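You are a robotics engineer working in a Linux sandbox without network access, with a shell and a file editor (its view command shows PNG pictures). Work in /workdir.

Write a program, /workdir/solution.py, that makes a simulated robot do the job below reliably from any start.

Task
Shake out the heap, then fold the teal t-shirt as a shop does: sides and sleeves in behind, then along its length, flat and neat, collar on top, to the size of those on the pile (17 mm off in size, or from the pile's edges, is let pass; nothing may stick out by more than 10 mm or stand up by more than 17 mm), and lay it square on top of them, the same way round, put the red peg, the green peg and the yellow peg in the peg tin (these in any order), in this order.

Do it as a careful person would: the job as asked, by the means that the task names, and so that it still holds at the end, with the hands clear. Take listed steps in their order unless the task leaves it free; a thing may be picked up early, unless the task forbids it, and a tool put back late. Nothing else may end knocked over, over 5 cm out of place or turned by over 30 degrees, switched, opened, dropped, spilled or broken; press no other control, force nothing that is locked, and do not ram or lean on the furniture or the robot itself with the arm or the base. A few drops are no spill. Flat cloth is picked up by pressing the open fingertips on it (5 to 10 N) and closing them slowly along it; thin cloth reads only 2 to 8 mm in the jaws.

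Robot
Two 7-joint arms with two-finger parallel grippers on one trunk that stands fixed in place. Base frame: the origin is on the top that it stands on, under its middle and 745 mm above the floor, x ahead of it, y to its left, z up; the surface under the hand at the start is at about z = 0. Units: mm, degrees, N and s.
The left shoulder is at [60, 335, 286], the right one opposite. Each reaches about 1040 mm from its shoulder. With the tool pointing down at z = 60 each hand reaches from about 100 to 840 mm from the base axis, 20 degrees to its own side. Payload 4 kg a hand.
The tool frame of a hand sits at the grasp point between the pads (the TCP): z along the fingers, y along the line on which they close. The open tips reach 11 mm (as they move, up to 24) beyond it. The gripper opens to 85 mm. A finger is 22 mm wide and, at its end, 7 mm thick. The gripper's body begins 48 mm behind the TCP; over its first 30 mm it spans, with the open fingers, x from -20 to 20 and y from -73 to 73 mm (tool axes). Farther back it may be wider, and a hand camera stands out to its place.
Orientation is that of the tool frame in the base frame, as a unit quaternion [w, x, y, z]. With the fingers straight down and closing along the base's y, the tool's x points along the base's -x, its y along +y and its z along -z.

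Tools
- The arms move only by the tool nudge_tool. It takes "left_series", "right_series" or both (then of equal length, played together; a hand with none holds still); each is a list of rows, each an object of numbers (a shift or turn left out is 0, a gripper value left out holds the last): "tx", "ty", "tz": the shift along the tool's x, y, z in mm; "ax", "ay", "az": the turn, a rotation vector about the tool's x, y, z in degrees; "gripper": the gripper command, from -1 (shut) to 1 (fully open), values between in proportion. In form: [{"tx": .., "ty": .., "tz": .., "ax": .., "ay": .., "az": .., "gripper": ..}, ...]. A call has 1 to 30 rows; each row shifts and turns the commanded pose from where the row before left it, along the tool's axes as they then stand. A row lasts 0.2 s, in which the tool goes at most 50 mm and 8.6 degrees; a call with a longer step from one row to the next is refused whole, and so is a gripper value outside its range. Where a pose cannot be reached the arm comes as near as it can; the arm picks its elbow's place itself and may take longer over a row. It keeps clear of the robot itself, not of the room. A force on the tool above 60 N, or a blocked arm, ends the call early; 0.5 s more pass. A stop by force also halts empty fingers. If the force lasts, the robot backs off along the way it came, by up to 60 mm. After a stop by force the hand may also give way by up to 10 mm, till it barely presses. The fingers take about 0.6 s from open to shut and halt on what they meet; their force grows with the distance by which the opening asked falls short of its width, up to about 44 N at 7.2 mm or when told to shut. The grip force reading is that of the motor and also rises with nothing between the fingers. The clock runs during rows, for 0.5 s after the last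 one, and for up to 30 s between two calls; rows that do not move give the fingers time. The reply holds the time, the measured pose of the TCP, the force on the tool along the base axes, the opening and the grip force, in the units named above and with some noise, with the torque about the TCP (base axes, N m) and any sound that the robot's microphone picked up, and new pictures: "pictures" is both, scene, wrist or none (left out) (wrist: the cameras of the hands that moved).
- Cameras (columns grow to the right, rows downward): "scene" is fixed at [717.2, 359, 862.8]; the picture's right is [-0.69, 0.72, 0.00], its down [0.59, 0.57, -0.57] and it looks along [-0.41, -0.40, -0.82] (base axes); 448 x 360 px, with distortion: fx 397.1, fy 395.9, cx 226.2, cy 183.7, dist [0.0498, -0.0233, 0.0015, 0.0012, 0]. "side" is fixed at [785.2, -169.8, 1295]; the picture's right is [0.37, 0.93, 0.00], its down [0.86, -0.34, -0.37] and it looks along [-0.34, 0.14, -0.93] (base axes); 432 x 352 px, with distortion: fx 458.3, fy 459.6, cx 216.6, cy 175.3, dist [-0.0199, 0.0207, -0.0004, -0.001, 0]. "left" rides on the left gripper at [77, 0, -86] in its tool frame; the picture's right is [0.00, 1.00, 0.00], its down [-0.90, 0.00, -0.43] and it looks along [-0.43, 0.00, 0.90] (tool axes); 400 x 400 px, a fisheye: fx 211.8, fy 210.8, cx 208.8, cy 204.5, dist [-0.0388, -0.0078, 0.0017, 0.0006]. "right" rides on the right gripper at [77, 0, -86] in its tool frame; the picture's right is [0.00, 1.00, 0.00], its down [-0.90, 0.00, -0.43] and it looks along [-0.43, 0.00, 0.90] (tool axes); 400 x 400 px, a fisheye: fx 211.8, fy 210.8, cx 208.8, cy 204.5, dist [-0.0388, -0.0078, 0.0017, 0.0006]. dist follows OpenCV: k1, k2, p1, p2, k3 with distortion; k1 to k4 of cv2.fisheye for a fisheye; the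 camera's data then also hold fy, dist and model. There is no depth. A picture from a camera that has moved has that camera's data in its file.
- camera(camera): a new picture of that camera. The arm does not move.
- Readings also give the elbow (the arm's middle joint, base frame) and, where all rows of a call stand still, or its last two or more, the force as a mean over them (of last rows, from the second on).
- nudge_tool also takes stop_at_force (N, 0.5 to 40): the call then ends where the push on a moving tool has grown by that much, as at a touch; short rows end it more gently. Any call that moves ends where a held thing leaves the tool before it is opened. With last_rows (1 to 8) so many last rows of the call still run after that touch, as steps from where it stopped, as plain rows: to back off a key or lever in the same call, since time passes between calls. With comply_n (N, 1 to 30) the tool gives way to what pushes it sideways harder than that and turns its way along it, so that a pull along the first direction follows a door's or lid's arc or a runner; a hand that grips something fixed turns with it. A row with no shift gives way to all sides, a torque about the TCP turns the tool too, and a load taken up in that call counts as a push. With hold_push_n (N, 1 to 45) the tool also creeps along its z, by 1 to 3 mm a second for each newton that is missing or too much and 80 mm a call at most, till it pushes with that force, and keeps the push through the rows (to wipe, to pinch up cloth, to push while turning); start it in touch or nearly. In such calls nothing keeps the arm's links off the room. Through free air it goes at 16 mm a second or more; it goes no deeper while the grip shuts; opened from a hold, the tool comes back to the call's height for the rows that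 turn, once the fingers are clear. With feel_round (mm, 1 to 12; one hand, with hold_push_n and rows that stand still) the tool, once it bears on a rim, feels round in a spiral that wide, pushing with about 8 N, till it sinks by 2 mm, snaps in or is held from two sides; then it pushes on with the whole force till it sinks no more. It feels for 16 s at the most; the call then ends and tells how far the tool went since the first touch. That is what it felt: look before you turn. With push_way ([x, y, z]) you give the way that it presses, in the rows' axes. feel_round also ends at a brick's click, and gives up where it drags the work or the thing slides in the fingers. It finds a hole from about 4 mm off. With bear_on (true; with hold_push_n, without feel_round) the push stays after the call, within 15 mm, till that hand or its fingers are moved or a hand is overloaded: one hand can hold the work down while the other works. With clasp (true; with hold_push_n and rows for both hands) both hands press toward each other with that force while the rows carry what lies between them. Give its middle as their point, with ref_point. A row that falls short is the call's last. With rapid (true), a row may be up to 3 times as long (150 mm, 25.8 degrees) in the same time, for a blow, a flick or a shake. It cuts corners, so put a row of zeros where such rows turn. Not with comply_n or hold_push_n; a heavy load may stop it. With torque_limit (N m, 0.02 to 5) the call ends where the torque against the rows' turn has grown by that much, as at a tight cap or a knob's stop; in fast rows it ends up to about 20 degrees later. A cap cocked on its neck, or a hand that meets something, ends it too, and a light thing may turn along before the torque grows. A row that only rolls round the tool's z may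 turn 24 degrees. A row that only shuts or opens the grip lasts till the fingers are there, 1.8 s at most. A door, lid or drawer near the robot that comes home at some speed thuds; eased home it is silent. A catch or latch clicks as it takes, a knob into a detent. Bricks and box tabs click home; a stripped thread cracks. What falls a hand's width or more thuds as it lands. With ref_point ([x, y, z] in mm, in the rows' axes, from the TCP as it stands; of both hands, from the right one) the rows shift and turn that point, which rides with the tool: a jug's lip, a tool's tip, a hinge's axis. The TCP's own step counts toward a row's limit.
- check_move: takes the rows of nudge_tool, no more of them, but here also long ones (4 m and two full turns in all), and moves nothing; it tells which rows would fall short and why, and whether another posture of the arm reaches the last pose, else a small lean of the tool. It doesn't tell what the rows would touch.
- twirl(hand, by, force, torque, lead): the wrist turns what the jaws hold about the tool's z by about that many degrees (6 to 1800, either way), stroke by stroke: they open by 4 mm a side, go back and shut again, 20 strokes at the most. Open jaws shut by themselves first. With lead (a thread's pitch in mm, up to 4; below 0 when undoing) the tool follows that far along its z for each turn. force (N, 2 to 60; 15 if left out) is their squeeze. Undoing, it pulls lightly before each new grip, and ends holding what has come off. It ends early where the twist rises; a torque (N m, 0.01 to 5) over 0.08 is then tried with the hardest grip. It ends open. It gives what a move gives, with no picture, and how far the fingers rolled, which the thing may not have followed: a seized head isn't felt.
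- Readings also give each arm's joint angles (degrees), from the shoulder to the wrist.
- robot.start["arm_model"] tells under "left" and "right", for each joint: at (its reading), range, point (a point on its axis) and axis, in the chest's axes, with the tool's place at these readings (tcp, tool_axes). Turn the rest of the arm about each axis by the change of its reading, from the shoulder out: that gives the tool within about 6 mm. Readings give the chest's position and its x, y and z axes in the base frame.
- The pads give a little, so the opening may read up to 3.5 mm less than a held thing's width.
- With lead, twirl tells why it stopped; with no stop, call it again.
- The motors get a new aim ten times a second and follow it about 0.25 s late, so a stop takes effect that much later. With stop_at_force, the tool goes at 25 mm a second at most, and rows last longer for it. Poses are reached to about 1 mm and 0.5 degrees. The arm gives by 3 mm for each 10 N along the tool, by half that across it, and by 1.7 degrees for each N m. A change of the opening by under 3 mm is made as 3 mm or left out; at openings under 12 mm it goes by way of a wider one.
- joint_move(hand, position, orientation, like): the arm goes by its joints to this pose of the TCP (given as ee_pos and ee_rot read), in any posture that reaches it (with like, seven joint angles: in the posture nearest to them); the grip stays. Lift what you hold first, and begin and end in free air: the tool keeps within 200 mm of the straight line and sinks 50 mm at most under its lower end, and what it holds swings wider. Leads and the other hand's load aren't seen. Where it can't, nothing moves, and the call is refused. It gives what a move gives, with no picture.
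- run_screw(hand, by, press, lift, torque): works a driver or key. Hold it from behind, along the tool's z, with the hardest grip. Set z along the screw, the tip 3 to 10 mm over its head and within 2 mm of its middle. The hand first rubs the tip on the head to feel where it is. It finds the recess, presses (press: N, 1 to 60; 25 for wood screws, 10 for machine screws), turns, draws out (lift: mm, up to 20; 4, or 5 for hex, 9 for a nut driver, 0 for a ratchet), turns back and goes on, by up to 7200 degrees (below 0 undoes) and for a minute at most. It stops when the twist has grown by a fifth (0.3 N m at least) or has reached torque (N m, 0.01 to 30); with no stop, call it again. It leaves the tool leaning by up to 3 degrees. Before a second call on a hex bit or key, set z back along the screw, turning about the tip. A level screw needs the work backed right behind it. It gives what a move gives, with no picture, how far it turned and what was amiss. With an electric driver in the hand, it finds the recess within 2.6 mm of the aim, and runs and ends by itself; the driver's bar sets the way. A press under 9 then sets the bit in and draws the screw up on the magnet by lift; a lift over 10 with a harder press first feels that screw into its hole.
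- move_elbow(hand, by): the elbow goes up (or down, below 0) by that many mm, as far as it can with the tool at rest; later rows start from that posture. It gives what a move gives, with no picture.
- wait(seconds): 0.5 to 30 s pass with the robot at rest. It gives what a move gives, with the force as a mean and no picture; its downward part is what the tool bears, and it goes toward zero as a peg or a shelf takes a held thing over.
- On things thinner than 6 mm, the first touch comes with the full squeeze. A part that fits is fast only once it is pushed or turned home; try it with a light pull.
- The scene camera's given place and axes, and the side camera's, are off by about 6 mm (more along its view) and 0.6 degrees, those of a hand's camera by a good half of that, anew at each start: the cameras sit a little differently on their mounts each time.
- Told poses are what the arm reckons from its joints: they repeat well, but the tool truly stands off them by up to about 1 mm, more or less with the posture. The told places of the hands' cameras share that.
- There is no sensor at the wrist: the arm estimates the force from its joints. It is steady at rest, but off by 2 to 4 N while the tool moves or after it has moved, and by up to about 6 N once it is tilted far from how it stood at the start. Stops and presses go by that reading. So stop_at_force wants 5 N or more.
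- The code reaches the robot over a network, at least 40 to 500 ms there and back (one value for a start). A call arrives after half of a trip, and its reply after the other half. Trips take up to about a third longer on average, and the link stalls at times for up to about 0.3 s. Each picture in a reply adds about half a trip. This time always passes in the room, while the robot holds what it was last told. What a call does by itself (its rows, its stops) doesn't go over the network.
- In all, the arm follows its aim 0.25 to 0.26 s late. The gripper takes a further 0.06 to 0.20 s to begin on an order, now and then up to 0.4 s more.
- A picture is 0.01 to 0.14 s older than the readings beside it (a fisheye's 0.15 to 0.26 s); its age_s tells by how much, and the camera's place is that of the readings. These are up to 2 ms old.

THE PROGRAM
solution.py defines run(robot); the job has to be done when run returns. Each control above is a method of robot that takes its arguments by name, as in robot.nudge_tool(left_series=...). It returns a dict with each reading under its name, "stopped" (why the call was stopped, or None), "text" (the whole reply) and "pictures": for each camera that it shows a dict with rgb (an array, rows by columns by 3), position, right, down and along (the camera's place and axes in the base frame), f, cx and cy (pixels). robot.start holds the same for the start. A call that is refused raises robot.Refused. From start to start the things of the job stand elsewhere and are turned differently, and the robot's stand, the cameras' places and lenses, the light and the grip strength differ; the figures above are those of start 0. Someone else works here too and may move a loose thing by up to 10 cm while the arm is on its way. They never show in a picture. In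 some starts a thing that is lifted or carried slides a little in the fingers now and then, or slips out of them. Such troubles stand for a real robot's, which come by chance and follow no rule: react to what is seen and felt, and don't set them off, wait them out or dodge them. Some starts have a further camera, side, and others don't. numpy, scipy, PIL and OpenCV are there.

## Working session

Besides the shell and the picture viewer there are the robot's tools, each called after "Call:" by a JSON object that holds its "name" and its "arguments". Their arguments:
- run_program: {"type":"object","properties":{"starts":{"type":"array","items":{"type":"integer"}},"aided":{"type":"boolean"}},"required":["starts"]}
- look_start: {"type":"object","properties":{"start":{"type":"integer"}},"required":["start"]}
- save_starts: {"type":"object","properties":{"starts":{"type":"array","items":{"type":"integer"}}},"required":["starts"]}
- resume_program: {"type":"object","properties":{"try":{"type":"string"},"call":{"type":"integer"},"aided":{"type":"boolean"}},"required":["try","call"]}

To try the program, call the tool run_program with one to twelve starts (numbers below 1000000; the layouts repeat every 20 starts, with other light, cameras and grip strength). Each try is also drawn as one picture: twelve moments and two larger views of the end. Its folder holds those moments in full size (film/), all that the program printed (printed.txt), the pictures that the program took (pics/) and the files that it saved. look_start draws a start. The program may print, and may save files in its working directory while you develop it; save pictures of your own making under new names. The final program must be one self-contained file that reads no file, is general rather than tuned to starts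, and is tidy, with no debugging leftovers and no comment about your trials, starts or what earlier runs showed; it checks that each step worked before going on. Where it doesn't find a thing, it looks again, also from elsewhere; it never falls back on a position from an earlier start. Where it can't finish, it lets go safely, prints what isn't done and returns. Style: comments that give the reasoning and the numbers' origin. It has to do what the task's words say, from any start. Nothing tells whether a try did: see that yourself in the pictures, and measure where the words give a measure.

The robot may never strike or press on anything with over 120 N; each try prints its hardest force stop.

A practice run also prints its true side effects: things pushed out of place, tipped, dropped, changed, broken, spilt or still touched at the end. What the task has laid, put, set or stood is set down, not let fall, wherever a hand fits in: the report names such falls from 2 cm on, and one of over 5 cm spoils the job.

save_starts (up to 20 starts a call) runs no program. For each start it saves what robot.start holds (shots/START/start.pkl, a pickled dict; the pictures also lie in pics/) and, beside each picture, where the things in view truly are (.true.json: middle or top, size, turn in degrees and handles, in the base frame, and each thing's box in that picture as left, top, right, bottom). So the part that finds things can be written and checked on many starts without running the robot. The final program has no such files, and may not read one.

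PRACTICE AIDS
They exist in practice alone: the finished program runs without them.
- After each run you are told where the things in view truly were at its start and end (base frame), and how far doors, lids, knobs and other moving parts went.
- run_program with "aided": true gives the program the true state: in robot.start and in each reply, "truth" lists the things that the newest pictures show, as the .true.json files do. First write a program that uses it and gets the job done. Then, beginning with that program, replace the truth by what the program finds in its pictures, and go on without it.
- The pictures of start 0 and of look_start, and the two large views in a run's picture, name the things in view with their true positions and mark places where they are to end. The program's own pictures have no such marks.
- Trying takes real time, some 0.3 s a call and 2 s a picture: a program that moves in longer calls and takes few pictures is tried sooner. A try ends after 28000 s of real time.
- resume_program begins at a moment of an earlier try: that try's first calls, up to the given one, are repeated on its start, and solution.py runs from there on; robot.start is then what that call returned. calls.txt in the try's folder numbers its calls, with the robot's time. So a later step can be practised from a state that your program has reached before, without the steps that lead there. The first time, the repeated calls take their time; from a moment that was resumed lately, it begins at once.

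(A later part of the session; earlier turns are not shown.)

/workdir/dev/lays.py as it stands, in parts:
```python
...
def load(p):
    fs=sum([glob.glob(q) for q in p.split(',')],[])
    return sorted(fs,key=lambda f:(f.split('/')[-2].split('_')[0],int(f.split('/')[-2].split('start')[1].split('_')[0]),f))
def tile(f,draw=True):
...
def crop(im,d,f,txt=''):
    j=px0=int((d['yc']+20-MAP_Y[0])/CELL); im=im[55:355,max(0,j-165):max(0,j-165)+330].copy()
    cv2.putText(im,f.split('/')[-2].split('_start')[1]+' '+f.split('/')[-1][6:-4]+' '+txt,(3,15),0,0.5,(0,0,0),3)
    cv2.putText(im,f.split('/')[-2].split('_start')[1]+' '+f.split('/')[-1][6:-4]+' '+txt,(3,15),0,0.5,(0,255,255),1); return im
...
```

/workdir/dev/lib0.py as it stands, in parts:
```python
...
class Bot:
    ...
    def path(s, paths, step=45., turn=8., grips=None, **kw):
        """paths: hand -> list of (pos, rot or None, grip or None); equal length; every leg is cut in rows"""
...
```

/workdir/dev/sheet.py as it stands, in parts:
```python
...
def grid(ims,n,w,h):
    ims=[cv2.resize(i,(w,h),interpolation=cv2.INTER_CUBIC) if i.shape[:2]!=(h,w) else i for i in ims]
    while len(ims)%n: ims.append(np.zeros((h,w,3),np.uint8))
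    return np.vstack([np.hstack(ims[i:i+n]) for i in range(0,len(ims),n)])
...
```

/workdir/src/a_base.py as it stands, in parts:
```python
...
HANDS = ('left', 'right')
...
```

```bash
cd /workdir && cat dev/e3.py && cat dev/fake.py && cat dev/lays.py && cat dev/sheet.py
```

```text
def top_view(A, yc, tag, extra=()):
    A.move({h: [(pose([390, yc + SIDE[h] * 135], 400), 85)] for h in HANDS}, pictures='wrist')
    pics = [A.read['pictures'][h] for h in HANDS]
    more = {c: A.robot.camera(camera=c)['pictures'][c] for c in extra}
    keep(tag, pics, more=more, yc=yc)
    return Shirt(pics), pics

def head(h, closing):
    return wrap(closing + 90, 180, SIDE[h] * 15)

def pinch(A, spots, V):
    W = V.get('W', 40)
    P = {h: pinch_pose(h, xy, hd, W, 45, 0.5)[0] for h, (xy, hd) in spots.items()}; print(P)
    A.move({h: [(shifted(p, dz=130), W), shifted(p, dz=22)] for h, p in P.items()})
    f0 = {h: A.force(h)[2] for h in P}
    A.move({h: [(p, None, 2)] for h, p in P.items()}, loaded=True)
    for h in P:
        P[h] = shifted(P[h], dz=max(0, A.force(h)[2] - f0[h] - 8) * 0.3)
    if V.get('slow'):
        A.move({h: [(shifted(p, dz=0.4 * k), W * (1 - k / 4)) for k in (1, 2, 3, 4)] for h, p in P.items()}, loaded=True)
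    else:
        A.move({h: [(shifted(p, dz=1.5), 0), (shifted(p, dz=1.5), None, 3)] for h, p in P.items()}, loaded=True)
    return P

def a_pass(A, spots, yc, V, toward, span=None, tag=''):
    P = pinch(A, spots, V)
    d = np.linalg.norm(P['left'][:2] - P['right'][:2])
    half = (span or d) / 2
    hd = {h: P[h][3] if V.get('hd') else (90 if P[h][3] > 0 else -90) for h in HANDS}
    x0 = 330 if toward > 0 else 500
    def hold(x, z, half, y=yc, lean=15):
        return {h: eased(h, pose([x, y + SIDE[h] * half], z, hd[h], (0, -SIDE[h] * lean))) for h in HANDS}
    up = hold(x0, 500, half - 5)
    A.move({h: [shifted(P[h], dz=45), up[h]] for h in HANDS})
    f0 = 0
    def pull(): return (A.force('right')[1] - A.force('left')[1]) / 2 - f0
    if span is None:
        while pull() < 4.5 and half < 270:
            half += 20
            A.move({h: [p] for h, p in hold(x0, 500, half).items()}, loaded=True)
        half -= min(20, max(0, pull() - 2.5) * 1.6)
    print('half', half, 'pull', pull())
    up = hold(x0, 500, half - 6)
    if V.get('shake', 1) == 1:
        A.move({h: [shifted(p, dz=-90), shifted(p, dz=20), shifted(p, dz=-90), p] for h, p in up.items()}, step=140, rapid=True, loaded=True)
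    elif V.get('shake') == 2:
        A.move({h: [shifted(p, dx=-90), shifted(p, dx=-90), shifted(p, dx=40), shifted(p, dx=40), shifted(p, dx=-90), shifted(p, dx=-90), p] for h, p in up.items()}, step=140, rapid=True, loaded=True)
    keep('hang' + tag, [A.robot.camera(camera='scene')['pictures']['scene']])
    ye = max(yc, PEG + 55 + half)
    if toward > 0:
        path = [hold(FAR - 500, 430, half), hold(FAR - 115, 50, half, ye), hold(FAR - 65, 33, half, ye), hold(FAR - 65, 30, half - 8, ye)]
    else:
        path = [hold(FAR - 20, 440, half), hold(FAR - 410, 60, half, lean=0), hold(FAR - 470, 33, half, lean=0), hold(FAR - 470, 30, half - 3, lean=0)]
    A.move({h: [p[h] for p in path] + [(shifted(path[-1][h], dz=2), 36), (shifted(path[-1][h], dz=4), None, 2), shifted(path[-1][h], dz=90)] for h in HANDS})

def main(robot):
    S = START(); A = Arms(robot)
    V = VARIANTS[S]; print(V)
    y0 = Shirt([robot.start['pictures'][c] for c in ('left', 'scene')]).middle[1]
    for h in ('right', 'left'):
        A.repose(h, pose([400, y0 + SIDE[h] * 170], 380))
    sh, pics = top_view(A, y0, 'heap')
    views = [flatten(p, 0) for p in pics]
    tray = MAP[largest(morph(agreed(views, lambda im: coloured(im, 'orange')), cv2.MORPH_OPEN, 8))]
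    pink = MAP[largest(agreed([flatten(p, 48) for p in pics], lambda im: coloured(im, 'pink')))]
    lo, hi = pink[:, 1].max() + 32, tray[:, 1].min()
    global FAR, PEG
    wood = largest(morph(agreed(views, lambda im: coloured(im, 'wood')), cv2.MORPH_OPEN, 8))
    yc = (lo + hi) / 2; FAR = np.median([MAP_X[np.flatnonzero(c)[-1]] for c in wood[:, abs(MAP_Y - yc) < 100].T]); clutter = ~morph(agreed(views, lambda im: coloured(im, 'wood') & (hsv(im)[1] < 135)) | morph(sh.mask, cv2.MORPH_DILATE, 40), cv2.MORPH_CLOSE, 3)
    zone = (MAP[..., 0] > FAR - 190) & (MAP[..., 0] < FAR - 15) & (MAP[..., 1] < yc - 100)
    PEG = min(yc - 170, MAP[clutter & zone][:, 1].max()); FAR = max(FAR, 660); print('lane', lo, hi, FAR, PEG)
    A.move({'right': [pose([480, y0 - 380], 330)]}, pictures='wrist'); keep('right', [A.read['pictures']['right']])
    last = ''
    for k in range(4):
        t = robot.truth['teal t-shirt']; oc = np.array(t['own_corners']); neck = np.array(t['neck'])[:2]
        out = [(sample(sh.depth, c[:2]) < 12 and c[2] < 20) for c in oc]
        span = None; toward = 1
        if t['lies_open'] > 0.8 and last == 'hem':
            ax = unit(neck - oc[:2, :2].mean(0)); lat = np.array([-ax[1], ax[0]]); sp = []
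            for s in (1, -1):
                line = neck + s * V.get('sh', 110) * lat + np.arange(-100, 60)[:, None] * ax
                sp.append((line[np.flatnonzero(sample(sh.depth, line) > 0)[-1]] - 9 * ax, bearing(ax)))
            span = 2 * V.get('sh', 110); last = 'shoulders'
        elif last == 'shoulders': break
        elif k and out[0] and out[1] and np.linalg.norm(oc[0] - oc[1]) > 200:
            sp = []; e = unit(oc[1, :2] - oc[0, :2]); n = np.array([-e[1], e[0]]); n *= np.sign(n @ (oc[0, :2] - sh.middle))
            for c, s in ((oc[0, :2], 1), (oc[1, :2], -1)):
                if V.get('diag'): u = sh.outward(c); sp.append((c - 14 * u, bearing(u)))
                else: sp.append((c + s * e * 14 - 9 * n, bearing(n)))
            span = 284; toward = -1; last = 'hem'
        else:
            tips = sh.tips(); best = None
            for i, (a, sa) in enumerate(tips):
                for b, sb in tips[:i]:
                    d = np.linalg.norm(a - b); sc = min(d, 330) - 400 * (sa + sb) - 5 * max(0, 165 - d) - 5 * max(0, a[0] - FAR + 30) - 5 * max(0, b[0] - FAR + 30)
                    if best is None or sc > best[0]: best = (sc, a, b)
            sp = []
            for c in best[1:]:
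                u = sh.outward(c); sp.append((c - 13 * u, bearing(u)))
            last = 'tips'
        sp.sort(key=lambda s: -s[0][1])
        print('PASS', k, last, sp)
        a_pass(A, dict(zip(HANDS, sp)), yc, V, toward, span, last)
        sh, pics = top_view(A, yc, 'lay' + last, ('scene',))
        if robot.clock > 105: break

VARIANTS = {0: dict(), 1: dict(slow=1), 2: dict(shake=2), 3: dict(diag=1), 4: dict(hd=45), 5: dict(slow=1, diag=1, sh=135), 6: dict(shake=2, diag=1),
            7: dict(hd=45, sh=90), 8: dict(shake=2, sh=135), 9: dict(W=30), 14: dict(slow=1, W=30, sh=90), 12: dict(slow=1, hd=45, shake=2)}
run = harness(main)
"""kinematic stand-in, only to catch crashes: poses follow the rows, pictures are replayed"""
import pickle, json, numpy as np, os, sys
from scipy.spatial.transform import Rotation as R
class Fake:
    class Refused(Exception): pass
    def __init__(s, S, pics=None):
        s.start = pickle.load(open(f'/workdir/shots/{S}/start.pkl', 'rb')); s.pics = pics or s.start['pictures']
        s.start['truth'] = json.load(open(f'/workdir/shots/{S}/pics/000_scene.true.json'))['things']
        s.st = dict(s.start)
    def out(s):
        s.st['pictures'] = s.pics() if callable(s.pics) else s.pics; s.st['text'] = ''; return dict(s.st)
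    def camera(s, camera): return {'pictures': s.out()['pictures']}
    def wait(s, seconds): s.st['clock'] += seconds; return s.out()
    def joint_move(s, hand, position, orientation, like=None):
        s.st[hand + '_ee_pos'] = position; s.st[hand + '_ee_rot'] = orientation; return s.out()
    def nudge_tool(s, rapid=False, **kw):
        n = 0
        for h in ('left', 'right'):
            rows = kw.get(h + '_series')
            if not rows: continue
            assert len(rows) <= 30 and n in (0, len(rows)); n = len(rows); json.dumps(rows)
            p = np.array(s.st[h + '_ee_pos']); w, x, y, z = s.st[h + '_ee_rot']; r = R.from_quat([x, y, z, w])
            for row in rows:
                t = np.array([row.get(k, 0) for k in ('tx', 'ty', 'tz')]); a = np.array([row.get(k, 0) for k in ('ax', 'ay', 'az')])
                assert np.linalg.norm(t) <= (150 if rapid else 50) and np.linalg.norm(a) <= (25.8 if rapid else 8.6), row
                p = p + r.apply(t); r = r * R.from_rotvec(a, degrees=True)
                if 'gripper' in row: s.st[h + '_gripper_width'] = max(3.5, (row['gripper'] + 1) * 42.5)
            x, y, z, w = r.as_quat(); s.st[h + '_ee_pos'] = p.tolist(); s.st[h + '_ee_rot'] = [w, x, y, z]
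        s.st['clock'] += n * .2 + .5
        return s.out()
if __name__ == '__main__':
    S = int(sys.argv[1]); os.makedirs(f'/tmp/fk/x_start{S}', exist_ok=True); os.chdir(f'/tmp/fk/x_start{S}')
    sys.path.insert(0, '/workdir'); import solution
    solution.run(Fake(S % 20))
import sys,glob,pickle
sys.path[:0]=['/workdir/dev','/workdir/src']
from sheet import grid
from a_base import *
def load(p):
    fs=sum([glob.glob(q) for q in p.split(',')],[])
    return sorted(fs,key=lambda f:(f.split('/')[-2].split('_')[0],int(f.split('/')[-2].split('start')[1].split('_')[0]),f))
def tile(f,draw=True):
    d=pickle.load(open(f,'rb')); sh=Shirt(d['pictures'])
    (a,va),(b,vb)=sh.views[0],sh.views[-1]
    w=np.clip((MAP[...,1]-d['yc'])/60+.5,0.001,.999)*va; w2=(1-w)*vb+1e-6
    im=((a*w[...,None]+b*w2[...,None])/(w+w2)[...,None]).astype(np.uint8)[...,::-1].copy()
    t=d['truth'].get('teal t-shirt')
    px=lambda p:(int((p[1]-MAP_Y[0])/CELL),int((p[0]-MAP_X[0])/CELL))
    if draw and t:
        for c,col in zip(t['own_corners']+[t['neck']],[(0,0,255)]*2+[(255,0,0)]*2+[(255,255,255)]): cv2.circle(im,px(c),3,col,-1)
    return d,sh,im,px
def crop(im,d,f,txt=''):
    j=px0=int((d['yc']+20-MAP_Y[0])/CELL); im=im[55:355,max(0,j-165):max(0,j-165)+330].copy()
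    cv2.putText(im,f.split('/')[-2].split('_start')[1]+' '+f.split('/')[-1][6:-4]+' '+txt,(3,15),0,0.5,(0,0,0),3)
    cv2.putText(im,f.split('/')[-2].split('_start')[1]+' '+f.split('/')[-1][6:-4]+' '+txt,(3,15),0,0.5,(0,255,255),1); return im
if __name__=='__main__':
    ims=[]
    for f in load(sys.argv[1]):
        d,sh,im,px=tile(f); ims.append(crop(im,d,f,str(d['truth'].get('teal t-shirt',{}).get('lies_open',''))))
    w=int(sys.argv[3]); cv2.imwrite('/workdir/view/a.png',grid(ims,int(sys.argv[2]),w,int(w*300/330)))
import sys,glob,pickle,cv2,numpy as np
sys.path.insert(0,'/workdir/dev')
def grid(ims,n,w,h):
    ims=[cv2.resize(i,(w,h),interpolation=cv2.INTER_CUBIC) if i.shape[:2]!=(h,w) else i for i in ims]
    while len(ims)%n: ims.append(np.zeros((h,w,3),np.uint8))
    return np.vstack([np.hstack(ims[i:i+n]) for i in range(0,len(ims),n)])
if __name__=='__main__':
    pat,cams,n,w=sys.argv[1],sys.argv[2].split(','),int(sys.argv[3]),int(sys.argv[4])
    ims=[]
    for f in sorted(sum([glob.glob(p) for p in pat.split(',')],[])):
        tag,d=pickle.load(open(f,'rb'))
        for c in cams:
            if c in d:
                im=cv2.resize(d[c]['rgb'][...,::-1],(w,int(w*.85)),interpolation=cv2.INTER_CUBIC)
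                cv2.putText(im,f.split('/')[-2].split('_',1)[1]+' '+f.split('/')[-1][5:-4],(3,15),0,0.5,(0,255,255),1); ims.append(im)
    cv2.imwrite('/workdir/view/a.png',grid(ims,n,w,int(w*.85)))
```

```bash
cd /workdir && python3 dev/lays.py 'runs/004_start1/snap*lay*.pkl,runs/004_start3/snap*lay*.pkl,runs/004_start4/snap*lay*.pkl,runs/004_start5/snap*lay*.pkl,runs/004_start9/snap*lay*.pkl,runs/004_start12/snap*lay*.pkl,runs/004_start14/snap*lay*.pkl' 7 270; ls runs/004_start1
```

```text
calls.txt
film
film.png
log.txt
pics
printed.txt
snap_001_heap.pkl
snap_002_right.pkl
snap_003_hangtips.pkl
snap_004_laytips.pkl
snap_005_hanghem.pkl
snap_006_layhem.pkl
snap_007_hanghem.pkl
snap_008_layhem.pkl
solution.py
```

View /workdir/view/a.png

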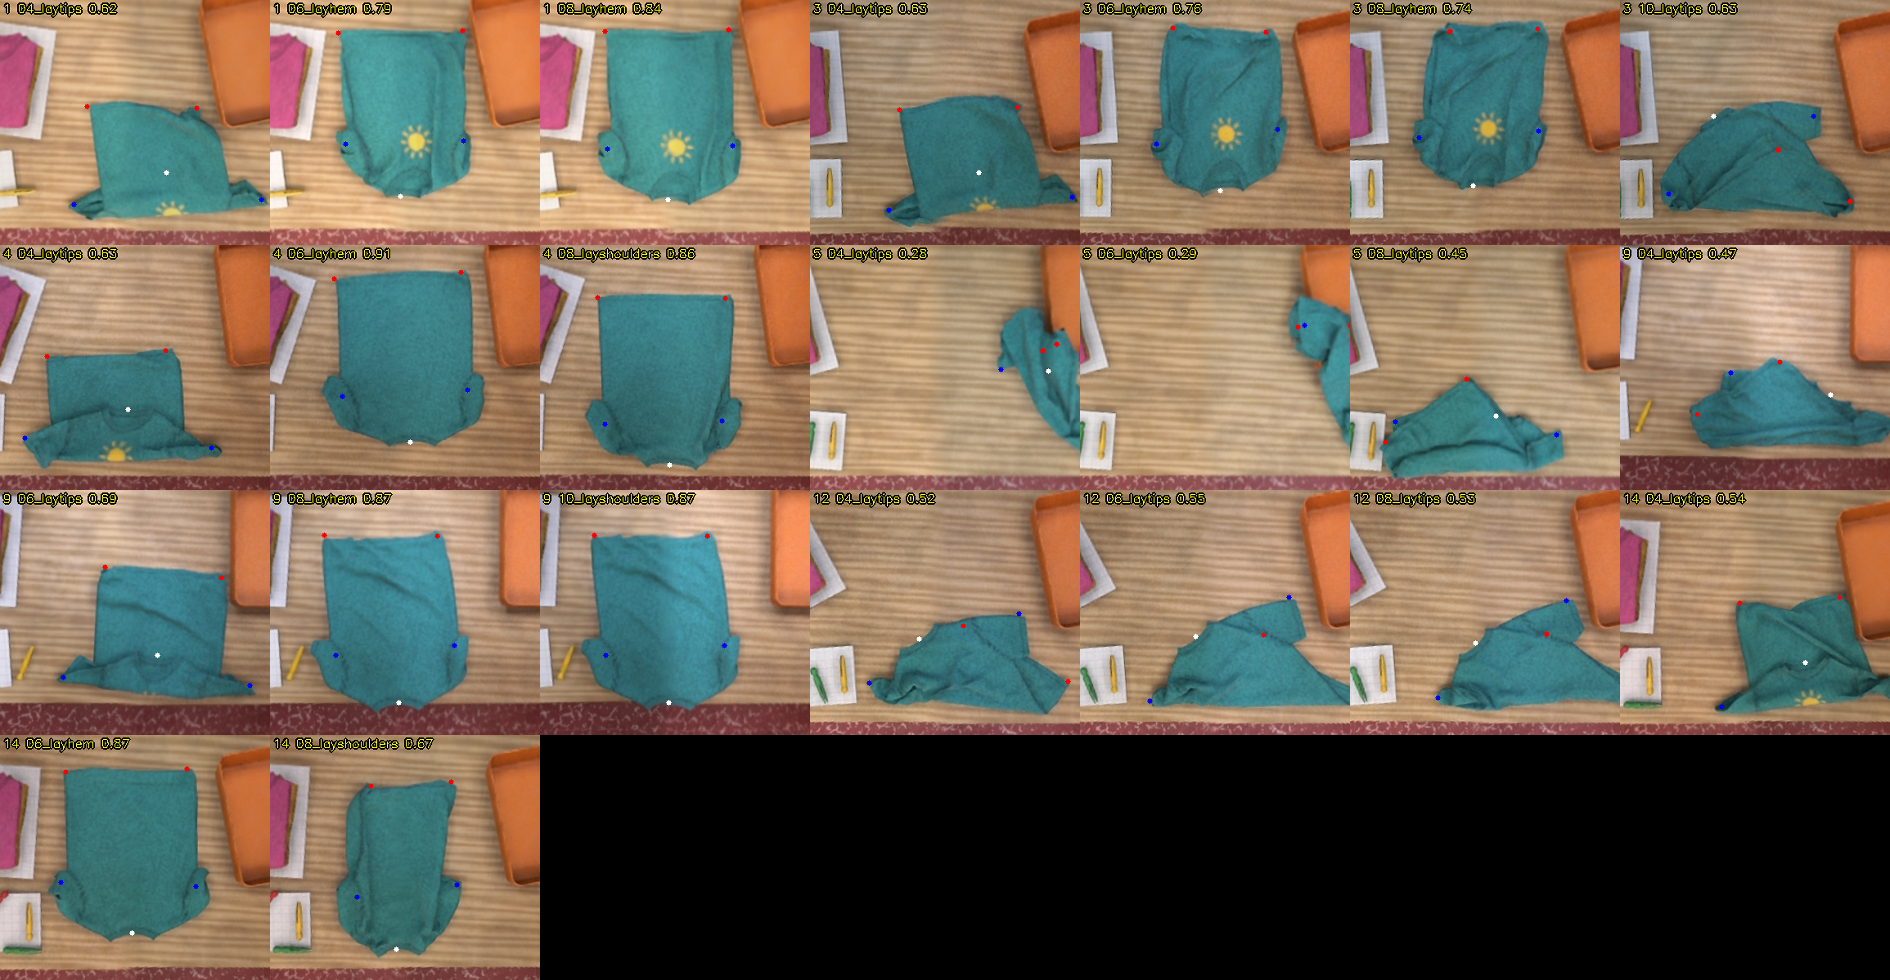

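View /workdir/start0/pics/000_side.png

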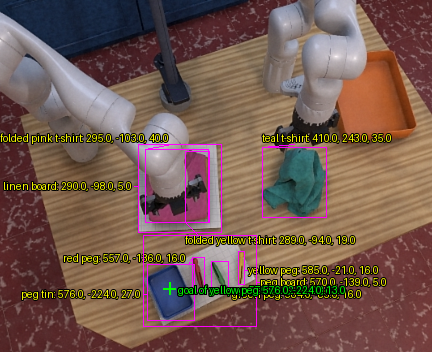

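```bash
cd /workdir && python3 - <<'E'
import json,pickle,cv2,numpy as np,sys
t=json.load(open('shots/3/pics/000_scene.true.json'))
for x in t['things']: print({k:v for k,v in x.items() if k!='box'})
print([k for k in t])
sys.path[:0]=['dev','src']
from lays import *
ims=[]
for s in (1,3,4,9,12,14):
    d=pickle.load(open(f'runs/004_start{s}/snap_002_right.pkl','rb'))
    ims.append(cv2.resize(d['pictures'][0]['rgb'][...,::-1],(600,600),interpolation=cv2.INTER_CUBIC))
cv2.imwrite('view/a.png',grid(ims,3,600,600))
E
cat runs/004_start4/log.txt | cut -c1-260
```

```text
{'name': 'teal t-shirt', 'centre': [463.0, -11.0, 32.0], 'corners': [[511.0, -128.0, 8.0], [561.0, -55.0, 2.0], [392.0, 88.0, 4.0], [362.0, 40.0, 4.0]], 'top_z': 111.0, 'own_corners': [[384.0, -16.0, 1.0], [456.0, -7.0, 1.0], [512.0, -109.0, 1.0], [408.0, 66.0, 1.0]], 'lies_open': 0.21, 'neck': [547.0, -33.0, 5.0]}
{'name': 'red peg', 'centre': [609.0, -374.0, 16.0], 'size': [90.0, 15.0, 15.0], 'yaw': -176.0, 'tilt': 0, 'foot_top_z': [9.0, 24.0]}
{'name': 'peg tin', 'top': [633.0, -460.0, 13.0], 'size': [119.0, 84.0], 'yaw': -170.0}
{'name': 'green peg', 'centre': [628.0, -321.0, 16.0], 'size': [90.0, 15.0, 15.0], 'yaw': -2.0, 'tilt': 0, 'foot_top_z': [9.0, 24.0]}
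{'name': 'yellow peg', 'centre': [601.0, -266.0, 16.0], 'size': [90.0, 15.0, 15.0], 'yaw': 0.0, 'tilt': 0, 'foot_top_z': [9.0, 24.0]}
{'name': 'folded pink t-shirt', 'centre': [375.0, -356.0, 40.0], 'size': [189.0, 229.0, 21.0], 'yaw': 95.0, 'tilt': 0, 'foot_top_z': [30.0, 51.0]}
{'name': 'folded yellow t-shirt', 'centre': [361.0, -352.0, 19.0], 'size': [189.0, 229.0, 21.0], 'yaw': 92.0, 'tilt': 0, 'foot_top_z': [7.0, 31.0]}
{'name': 'linen board', 'centre': [368.0, -353.0, 5.0], 'size': [240.0, 270.0, 9.0], 'yaw': 94.0, 'tilt': 0, 'foot_top_z': [0.0, 9.0]}
{'name': 'peg board', 'centre': [605.0, -380.0, 5.0], 'size': [280.0, 140.0, 9.0], 'yaw': 90.0, 'tilt': 0, 'foot_top_z': [0.0, 9.0]}
{'name': 'peg tin', 'centre': [633.0, -460.0, 27.0], 'size': [125.0, 90.0, 35.0], 'yaw': -170.0, 'tilt': 0, 'foot_top_z': [9.0, 44.0]}
['time_s', 'things']
{'hd': 45}
   #1 11/7.3 main n0 L[460,-15,360] w85.2 f[0,0,0] j[-22,95,132] R[400,-152,380] w85.2 f[-1,-1,0] j[19,88,-24]
   #2 23/15.8 main n0 L[400,188,380] w85.2 f[2,-2,-2] j[5,87,-22] R[400,-152,380] w85.2 f[-1,-1,0] j[19,88,-24]
   #3 28/16.7 top_view n1 L[390,154,401] w85.2 f[-1,-1,-2] j[3,92,-27] R[389,-117,400] w85.2 f[-3,0,0] j[17,92,-29]
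SNAP 1 heap {'top_z': 111.0, 'own_corners': [[536.0, 25.0, 1.0], [464.0, 16.0, 1.0], [408.0, 119.0, 1.0], [512.0, -56.0, 1.0]], 'lies_open': 0.21, 'neck': [373.0, 43.0, 5.0]}
lane -156.0 264.0 712.0 -240.0
   #4 34/19.6 main n6 L[390,154,400] w85.2 f[-1,-1,-2] j[3,92,-27] R[481,-362,330] w85.2 f[-2,-2,1] j[28,81,12]
SNAP 2 right {'top_z': 111.0, 'own_corners': [[536.0, 25.0, 1.0], [464.0, 16.0, 1.0], [408.0, 119.0, 1.0], [512.0, -56.0, 1.0]], 'lies_open': 0.21, 'neck': [373.0, 43.0, 5.0]}
PASS 0 tips [(array([407.44387001, 127.01190085]), 87.54818244974688), (array([520.69771326, -57.24469395]), -55.82555940408027)]
{'left': array([407.44387001, 127.01190085,  23.32709933,  -2.45181755,
         0.        ,  -0.        ]), 'right': array([520.69771326, -57.24469395,  23.32709933,  34.1744406 ,
         0.        ,   0.        ])}
   #5 59/23.3 pinch n11 L[407,125,45] w39.6 f[0,0,-2] j[1,30,-27] R[520,-58,44] w40.8 f[-1,0,1] j[12,47,13]
   #6 84/24.3 pinch n2 L[408,126,26] w40.1 f[-1,-1,5] j[0,26,-26] R[521,-58,27] w40.8 f[-3,0,7] j[12,45,14]
   #7 126/25.7 pinch n4 L[408,126,27] w2.4 f[0,-1,5] j[0,26,-26] R[521,-56,29] w3.1 f[-2,0,8] j[12,45,14]
   #8 195/28.9 a_pass n12 L[328,159,499] w2.4 f[-1,0,-1] j[1,102,-20] R[331,-51,500] w3.1 f[-3,0,-2] j[9,99,-3]
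   #9 210/29.7 a_pass n1 L[330,182,501] w2.4 f[-1,1,0] j[4,103,-15] R[330,-74,500] w2.9 f[-2,-1,0] j[10,99,-1]
   #10 221/30.6 a_pass n1 L[331,202,501] w2.4 f[-2,-1,-2] j[6,104,-12] R[330,-94,500] w2.9 f[-1,1,2] j[11,99,2]
   #11 233/31.4 a_pass n1 L[330,222,501] w2.4 f[0,0,-2] j[8,105,-8] R[330,-113,500] w2.9 f[-1,2,0] j[12,100,4]
   #12 244/32.2 a_pass n1 L[331,242,501] w2.4 f[-2,-1,-1] j[10,106,-4] R[330,-134,500] w2.9 f[-2,0,1] j[13,101,7]
   #13 254/33.0 a_pass n1 L[331,262,501] w2.4 f[-1,0,0] j[12,104,-1] R[330,-154,500] w2.9 f[-2,2,0] j[15,102,10]
   #14 264/33.9 a_pass n1 L[330,281,500] w2.4 f[0,-4,-3] j[14,105,3] R[330,-173,500] w2.9 f[-2,3,-1] j[16,102,14]
   #15 278/34.7 a_pass n1 L[330,298,500] w2.4 f[0,-11,-2] j[14,106,5] R[328,-190,500] w3.1 f[-1,13,-1] j[18,103,17]
half 233.01986977292069 pull 11.95
   #16 303/36.8 a_pass n4 L[330,280,501] w2.4 f[0,-4,-3] j[13,105,3] R[330,-172,500] w2.9 f[-2,3,-1] j[14,102,13]
SNAP 3 hangtips {'top_z': 490.0, 'own_corners': [[355.0, -126.0, 222.0], [361.0, 169.0, 216.0], [334.0, 267.0, 463.0], [331.0, -179.0, 457.0]], 'lies_open': 0.16, 'neck': [338.0, 45.0, 373.0]}
   #18 364/43.0 a_pass n23 L[649,278,121] w36.5 f[-1,1,-1] j[16,66,21] R[647,-172,119] w36.0 f[-1,1,1] j[21,65,45]
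   #19 373/46.2 top_view n9 L[391,189,402] w85.2 f[0,-1,0] j[19,92,-20] R[390,-84,402] w85.2 f[1,0,0] j[37,94,-28]
SNAP 4 laytips {'top_z': 29.0, 'own_corners': [[422.0, -142.0, 6.0], [408.0, 149.0, 2.0], [646.0, 260.0, 5.0], [623.0, -196.0, 8.0]], 'lies_open': 0.63, 'neck': [553.0, 56.0, 6.0]}
PASS 1 hem [(array([417.66236388, 135.44866338]), -177.2456257693927), (array([ 430.31684109, -127.58368444]), -177.2456257693927)]
{'left': array([417.66236388, 135.44866338,  23.32709933, -87.24562577,
         0.        ,  -0.        ]), 'right': array([ 430.31684109, -127.58368444,   23.32709933,  -87.24562577,
          0.        ,   -0.        ])}
   #21 381/50.4 pinch n15 L[417,136,45] w39.6 f[-1,0,-2] j[3,30,62] R[432,-127,45] w39.6 f[-2,-2,0] j[40,41,-77]
   #22 388/51.4 pinch n2 L[418,135,25] w39.6 f[-2,2,1] j[2,27,62] R[431,-128,24] w40.1 f[-1,1,3] j[38,38,-75]
   #23 404/52.8 pinch n4 L[420,134,27] w3.1 f[0,0,2] j[2,27,62] R[431,-127,26] w3.6 f[0,1,4] j[38,38,-75]
   #24 444/56.0 a_pass n11 L[501,190,501] w3.1 f[0,1,-2] j[3,106,75] R[500,-83,500] w3.6 f[-2,1,0] j[49,111,-101]
half 142.0 pull 0.29999999999999993
   #25 470/58.9 a_pass n4 L[500,190,499] w3.1 f[-1,0,-2] j[4,106,76] R[500,-83,500] w3.6 f[1,0,1] j[45,109,-102]
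SNAP 5 hanghem {'top_z': 500.0, 'own_corners': [[501.0, -92.0, 477.0], [500.0, 197.0, 475.0], [481.0, 242.0, 144.0], [484.0, -98.0, 146.0]], 'lies_open': 0.13, 'neck': [497.0, 73.0, 83.0]}
   #27 527/64.8 a_pass n25 L[242,192,120] w36.5 f[-1,-2,-1] j[10,40,52] R[243,-85,120] w36.5 f[-2,1,-1] j[51,39,-109]
   #28 534/68.0 top_view n12 L[389,190,400] w85.2 f[0,0,-1] j[22,91,-20] R[391,-79,400] w85.2 f[-3,1,-1] j[45,94,-26]
SNAP 6 layhem {'top_z': 30.0, 'own_corners': [[232.0, -99.0, 3.0], [216.0, 210.0, 10.0], [505.0, 226.0, 1.0], [521.0, -79.0, 1.0]], 'lies_open': 0.91, 'neck': [632.0, 87.0, 2.0]}
PASS 2 shoulders [(array([597.60969663, 194.67222034]), 4.414813248727211), (array([603.57723168, -25.52175897]), 4.414813248727211)]
{'left': array([597.60969663, 194.67222034,  23.32709933, -85.58518675,
         0.        ,  -0.        ]), 'right': array([603.57723168, -25.52175897,  23.32709933, -85.58518675,
         0.        ,  -0.        ])}
   #30 540/72.2 pinch n15 L[598,194,45] w40.3 f[-1,0,-1] j[8,49,78] R[603,-26,46] w40.1 f[-1,0,0] j[50,70,-88]
   #31 544/73.2 pinch n2 L[598,194,25] w40.3 f[-1,0,2] j[8,47,78] R[604,-25,24] w40.3 f[-3,-1,3] j[49,68,-88]
   #32 567/74.6 pinch n4 L[598,194,27] w2.9 f[-3,0,0] j[8,48,78] R[604,-25,26] w2.9 f[-2,0,4] j[49,68,-88]
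   #33 618/78.6 a_pass n13 L[331,158,500] w2.9 f[-1,-1,-1] j[4,102,63] R[331,-51,500] w2.9 f[-2,0,0] j[66,101,-116]
half 110.0 pull 0.55
   #34 643/80.8 a_pass n4 L[330,158,501] w2.9 f[0,0,-2] j[3,102,63] R[329,-50,500] w2.9 f[0,0,0] j[63,100,-117]
SNAP 7 hangshoulders {'top_z': 505.0, 'own_corners': [[286.0, -46.0, 99.0], [316.0, 177.0, 107.0], [368.0, 196.0, 371.0], [382.0, -70.0, 381.0]], 'lies_open': 0.14, 'neck': [355.0, 56.0, 466.0]}
   #36 701/86.5 a_pass n23 L[646,156,120] w35.5 f[-1,-1,-2] j[10,63,90] R[646,-45,121] w35.5 f[2,0,1] j[44,75,-79]
   #37 707/89.5 top_view n12 L[390,190,400] w84.7 f[0,0,-4] j[29,91,-19] R[390,-81,400] w85.2 f[-1,0,-2] j[39,93,-28]
SNAP 8 layshoulders {'top_z': 27.0, 'own_corners': [[278.0, -116.0, 3.0], [280.0, 196.0, 5.0], [580.0, 188.0, 1.0], [588.0, -98.0, 1.0]], 'lies_open': 0.86, 'neck': [689.0, 60.0, 2.0]}
```

View /workdir/view/a.png

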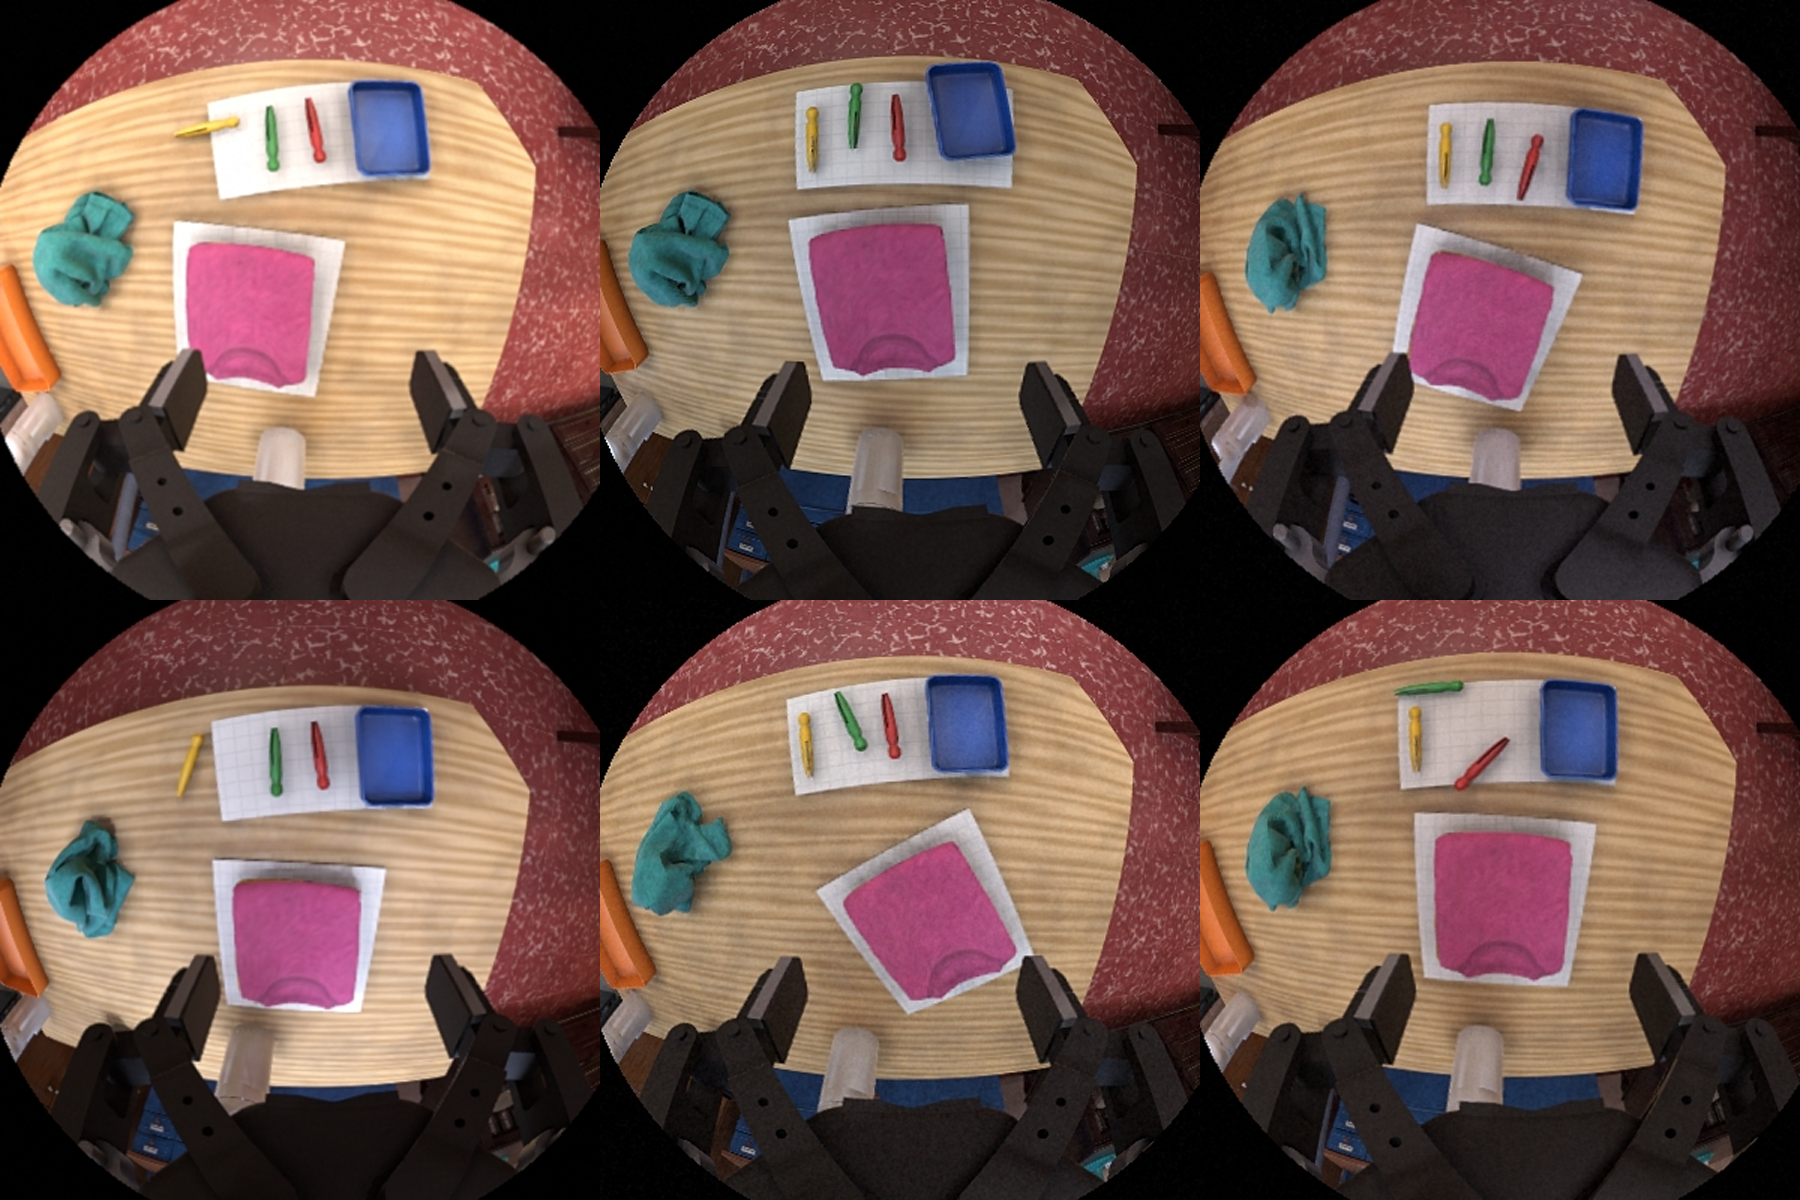

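```bash
cd /workdir && python3 - <<'E'
import json,pickle,cv2,numpy as np,sys
sys.path[:0]=['dev','src']
from lays import *
for s in range(20):
    d=pickle.load(open(f'shots/{s}/start.pkl','rb'))
    print(s,*[(np.round(d[h+'_ee_pos']).astype(int).tolist(),np.round(d[h+'_joint angles']).astype(int).tolist()) for h in HANDS],list(d['pictures']))
ims=[]
for f in ['runs/004_start4/snap_006_layhem.pkl','runs/004_start14/snap_006_layhem.pkl','runs/004_start12/snap_004_laytips.pkl','runs/004_start1/snap_008_layhem.pkl','runs/004_start9/snap_010_layshoulders.pkl','runs/004_start4/snap_004_laytips.pkl']:
    d,sh,im,px=tile(f); im=crop(im,d,f); im=np.clip(im*1.5,0,255).astype(np.uint8); ims.append(im[30:,20:310])
cv2.imwrite('view/a.png',grid(ims,3,580,540))
E
```

```text
0 ([422, 182, 352], [2, 12, -25, 85, 5, 83, 153]) ([440, -136, 300], [0, 21, -38, 87, 13, 77, 140]) ['scene', 'right', 'left', 'side']
1 ([543, 12, 286], [26, 40, -17, 54, 11, 88, 141]) ([464, -554, 317], [-3, 24, 41, 79, -16, 83, -136]) ['scene', 'right', 'left', 'side']
2 ([460, 4, 363], [32, 30, -14, 58, 7, 93, 136]) ([385, -495, 328], [0, 8, 32, 95, -4, 78, -148]) ['scene', 'right', 'left', 'side']
3 ([459, -23, 372], [44, 32, 6, 52, -3, 97, 141]) ([481, -408, 283], [30, 24, 60, 91, -22, 77, -147]) ['scene', 'right', 'left', 'side']
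4 ([460, -15, 360], [30, 32, -22, 55, 12, 95, 132]) ([463, -401, 370], [34, 19, 64, 81, -17, 90, -152]) ['scene', 'right', 'left', 'side']
5 ([544, 1, 286], [28, 41, -14, 52, 9, 88, 141]) ([445, -472, 311], [18, 18, 53, 90, -15, 79, -144]) ['scene', 'right', 'left', 'side']
6 ([543, -2, 290], [30, 41, -10, 51, 7, 89, 142]) ([443, -546, 269], [-6, 21, 34, 90, -12, 72, -138]) ['scene', 'right', 'left', 'side']
7 ([472, 270, 369], [-34, 28, -70, 77, 26, 92, 148]) ([373, -54, 352], [33, 15, -12, 81, 3, 84, 136]) ['scene', 'right', 'left', 'side']
8 ([456, -60, 372], [39, 37, -15, 44, 9, 100, 131]) ([463, -508, 335], [7, 21, 45, 81, -15, 84, -142]) ['scene', 'right', 'left', 'side']
9 ([454, -74, 375], [47, 37, 4, 41, -2, 102, 136]) ([432, -454, 367], [26, 15, 60, 85, -13, 88, -147]) ['scene', 'right', 'left', 'side']
10 ([460, 10, 376], [27, 30, -23, 56, 12, 96, 134]) ([350, -298, 356], [110, -32, 64, 102, 29, 93, 132]) ['scene', 'right', 'left', 'side']
11 ([458, 39, 377], [31, 26, -9, 61, 4, 94, 141]) ([520, -442, 271], [20, 30, 54, 84, -25, 78, -144]) ['scene', 'right', 'left', 'side']
12 ([460, -13, 361], [42, 30, 4, 56, -2, 94, 141]) ([416, -483, 351], [18, 13, 53, 88, -10, 84, -144]) ['scene', 'right', 'left', 'side']
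13 ([540, 60, 291], [17, 37, -26, 61, 16, 85, 141]) ([472, -270, 315], [-37, 33, -77, 86, 32, 86, 141]) ['scene', 'right', 'left', 'side']
14 ([459, -25, 364], [44, 32, 5, 53, -2, 95, 140]) ([449, -531, 271], [0, 22, 40, 91, -14, 73, -138]) ['scene', 'right', 'left', 'side']
15 ([459, 28, 369], [33, 27, -8, 61, 4, 93, 140]) ([417, -556, 322], [-10, 16, 31, 86, -9, 80, -139]) ['scene', 'right', 'left', 'side']
16 ([543, -15, 279], [36, 42, 1, 51, 0, 88, 145]) ([359, -287, 352], [113, -32, 67, 101, 29, 92, 132]) ['scene', 'right', 'left', 'side']
17 ([544, 5, 284], [28, 40, -15, 53, 10, 87, 141]) ([445, -453, 270], [15, 18, 44, 97, -13, 71, -148]) ['scene', 'right', 'left', 'side']
18 ([453, -79, 301], [50, 37, 10, 55, -6, 88, 138]) ([430, -508, 312], [1, 16, 36, 90, -9, 78, -144]) ['scene', 'right', 'left', 'side']
19 ([369, 74, 349], [27, 13, -16, 84, 4, 83, 137]) ([422, -343, 293], [119, -43, 78, 101, 41, 90, 135]) ['scene', 'right', 'left', 'side']
```

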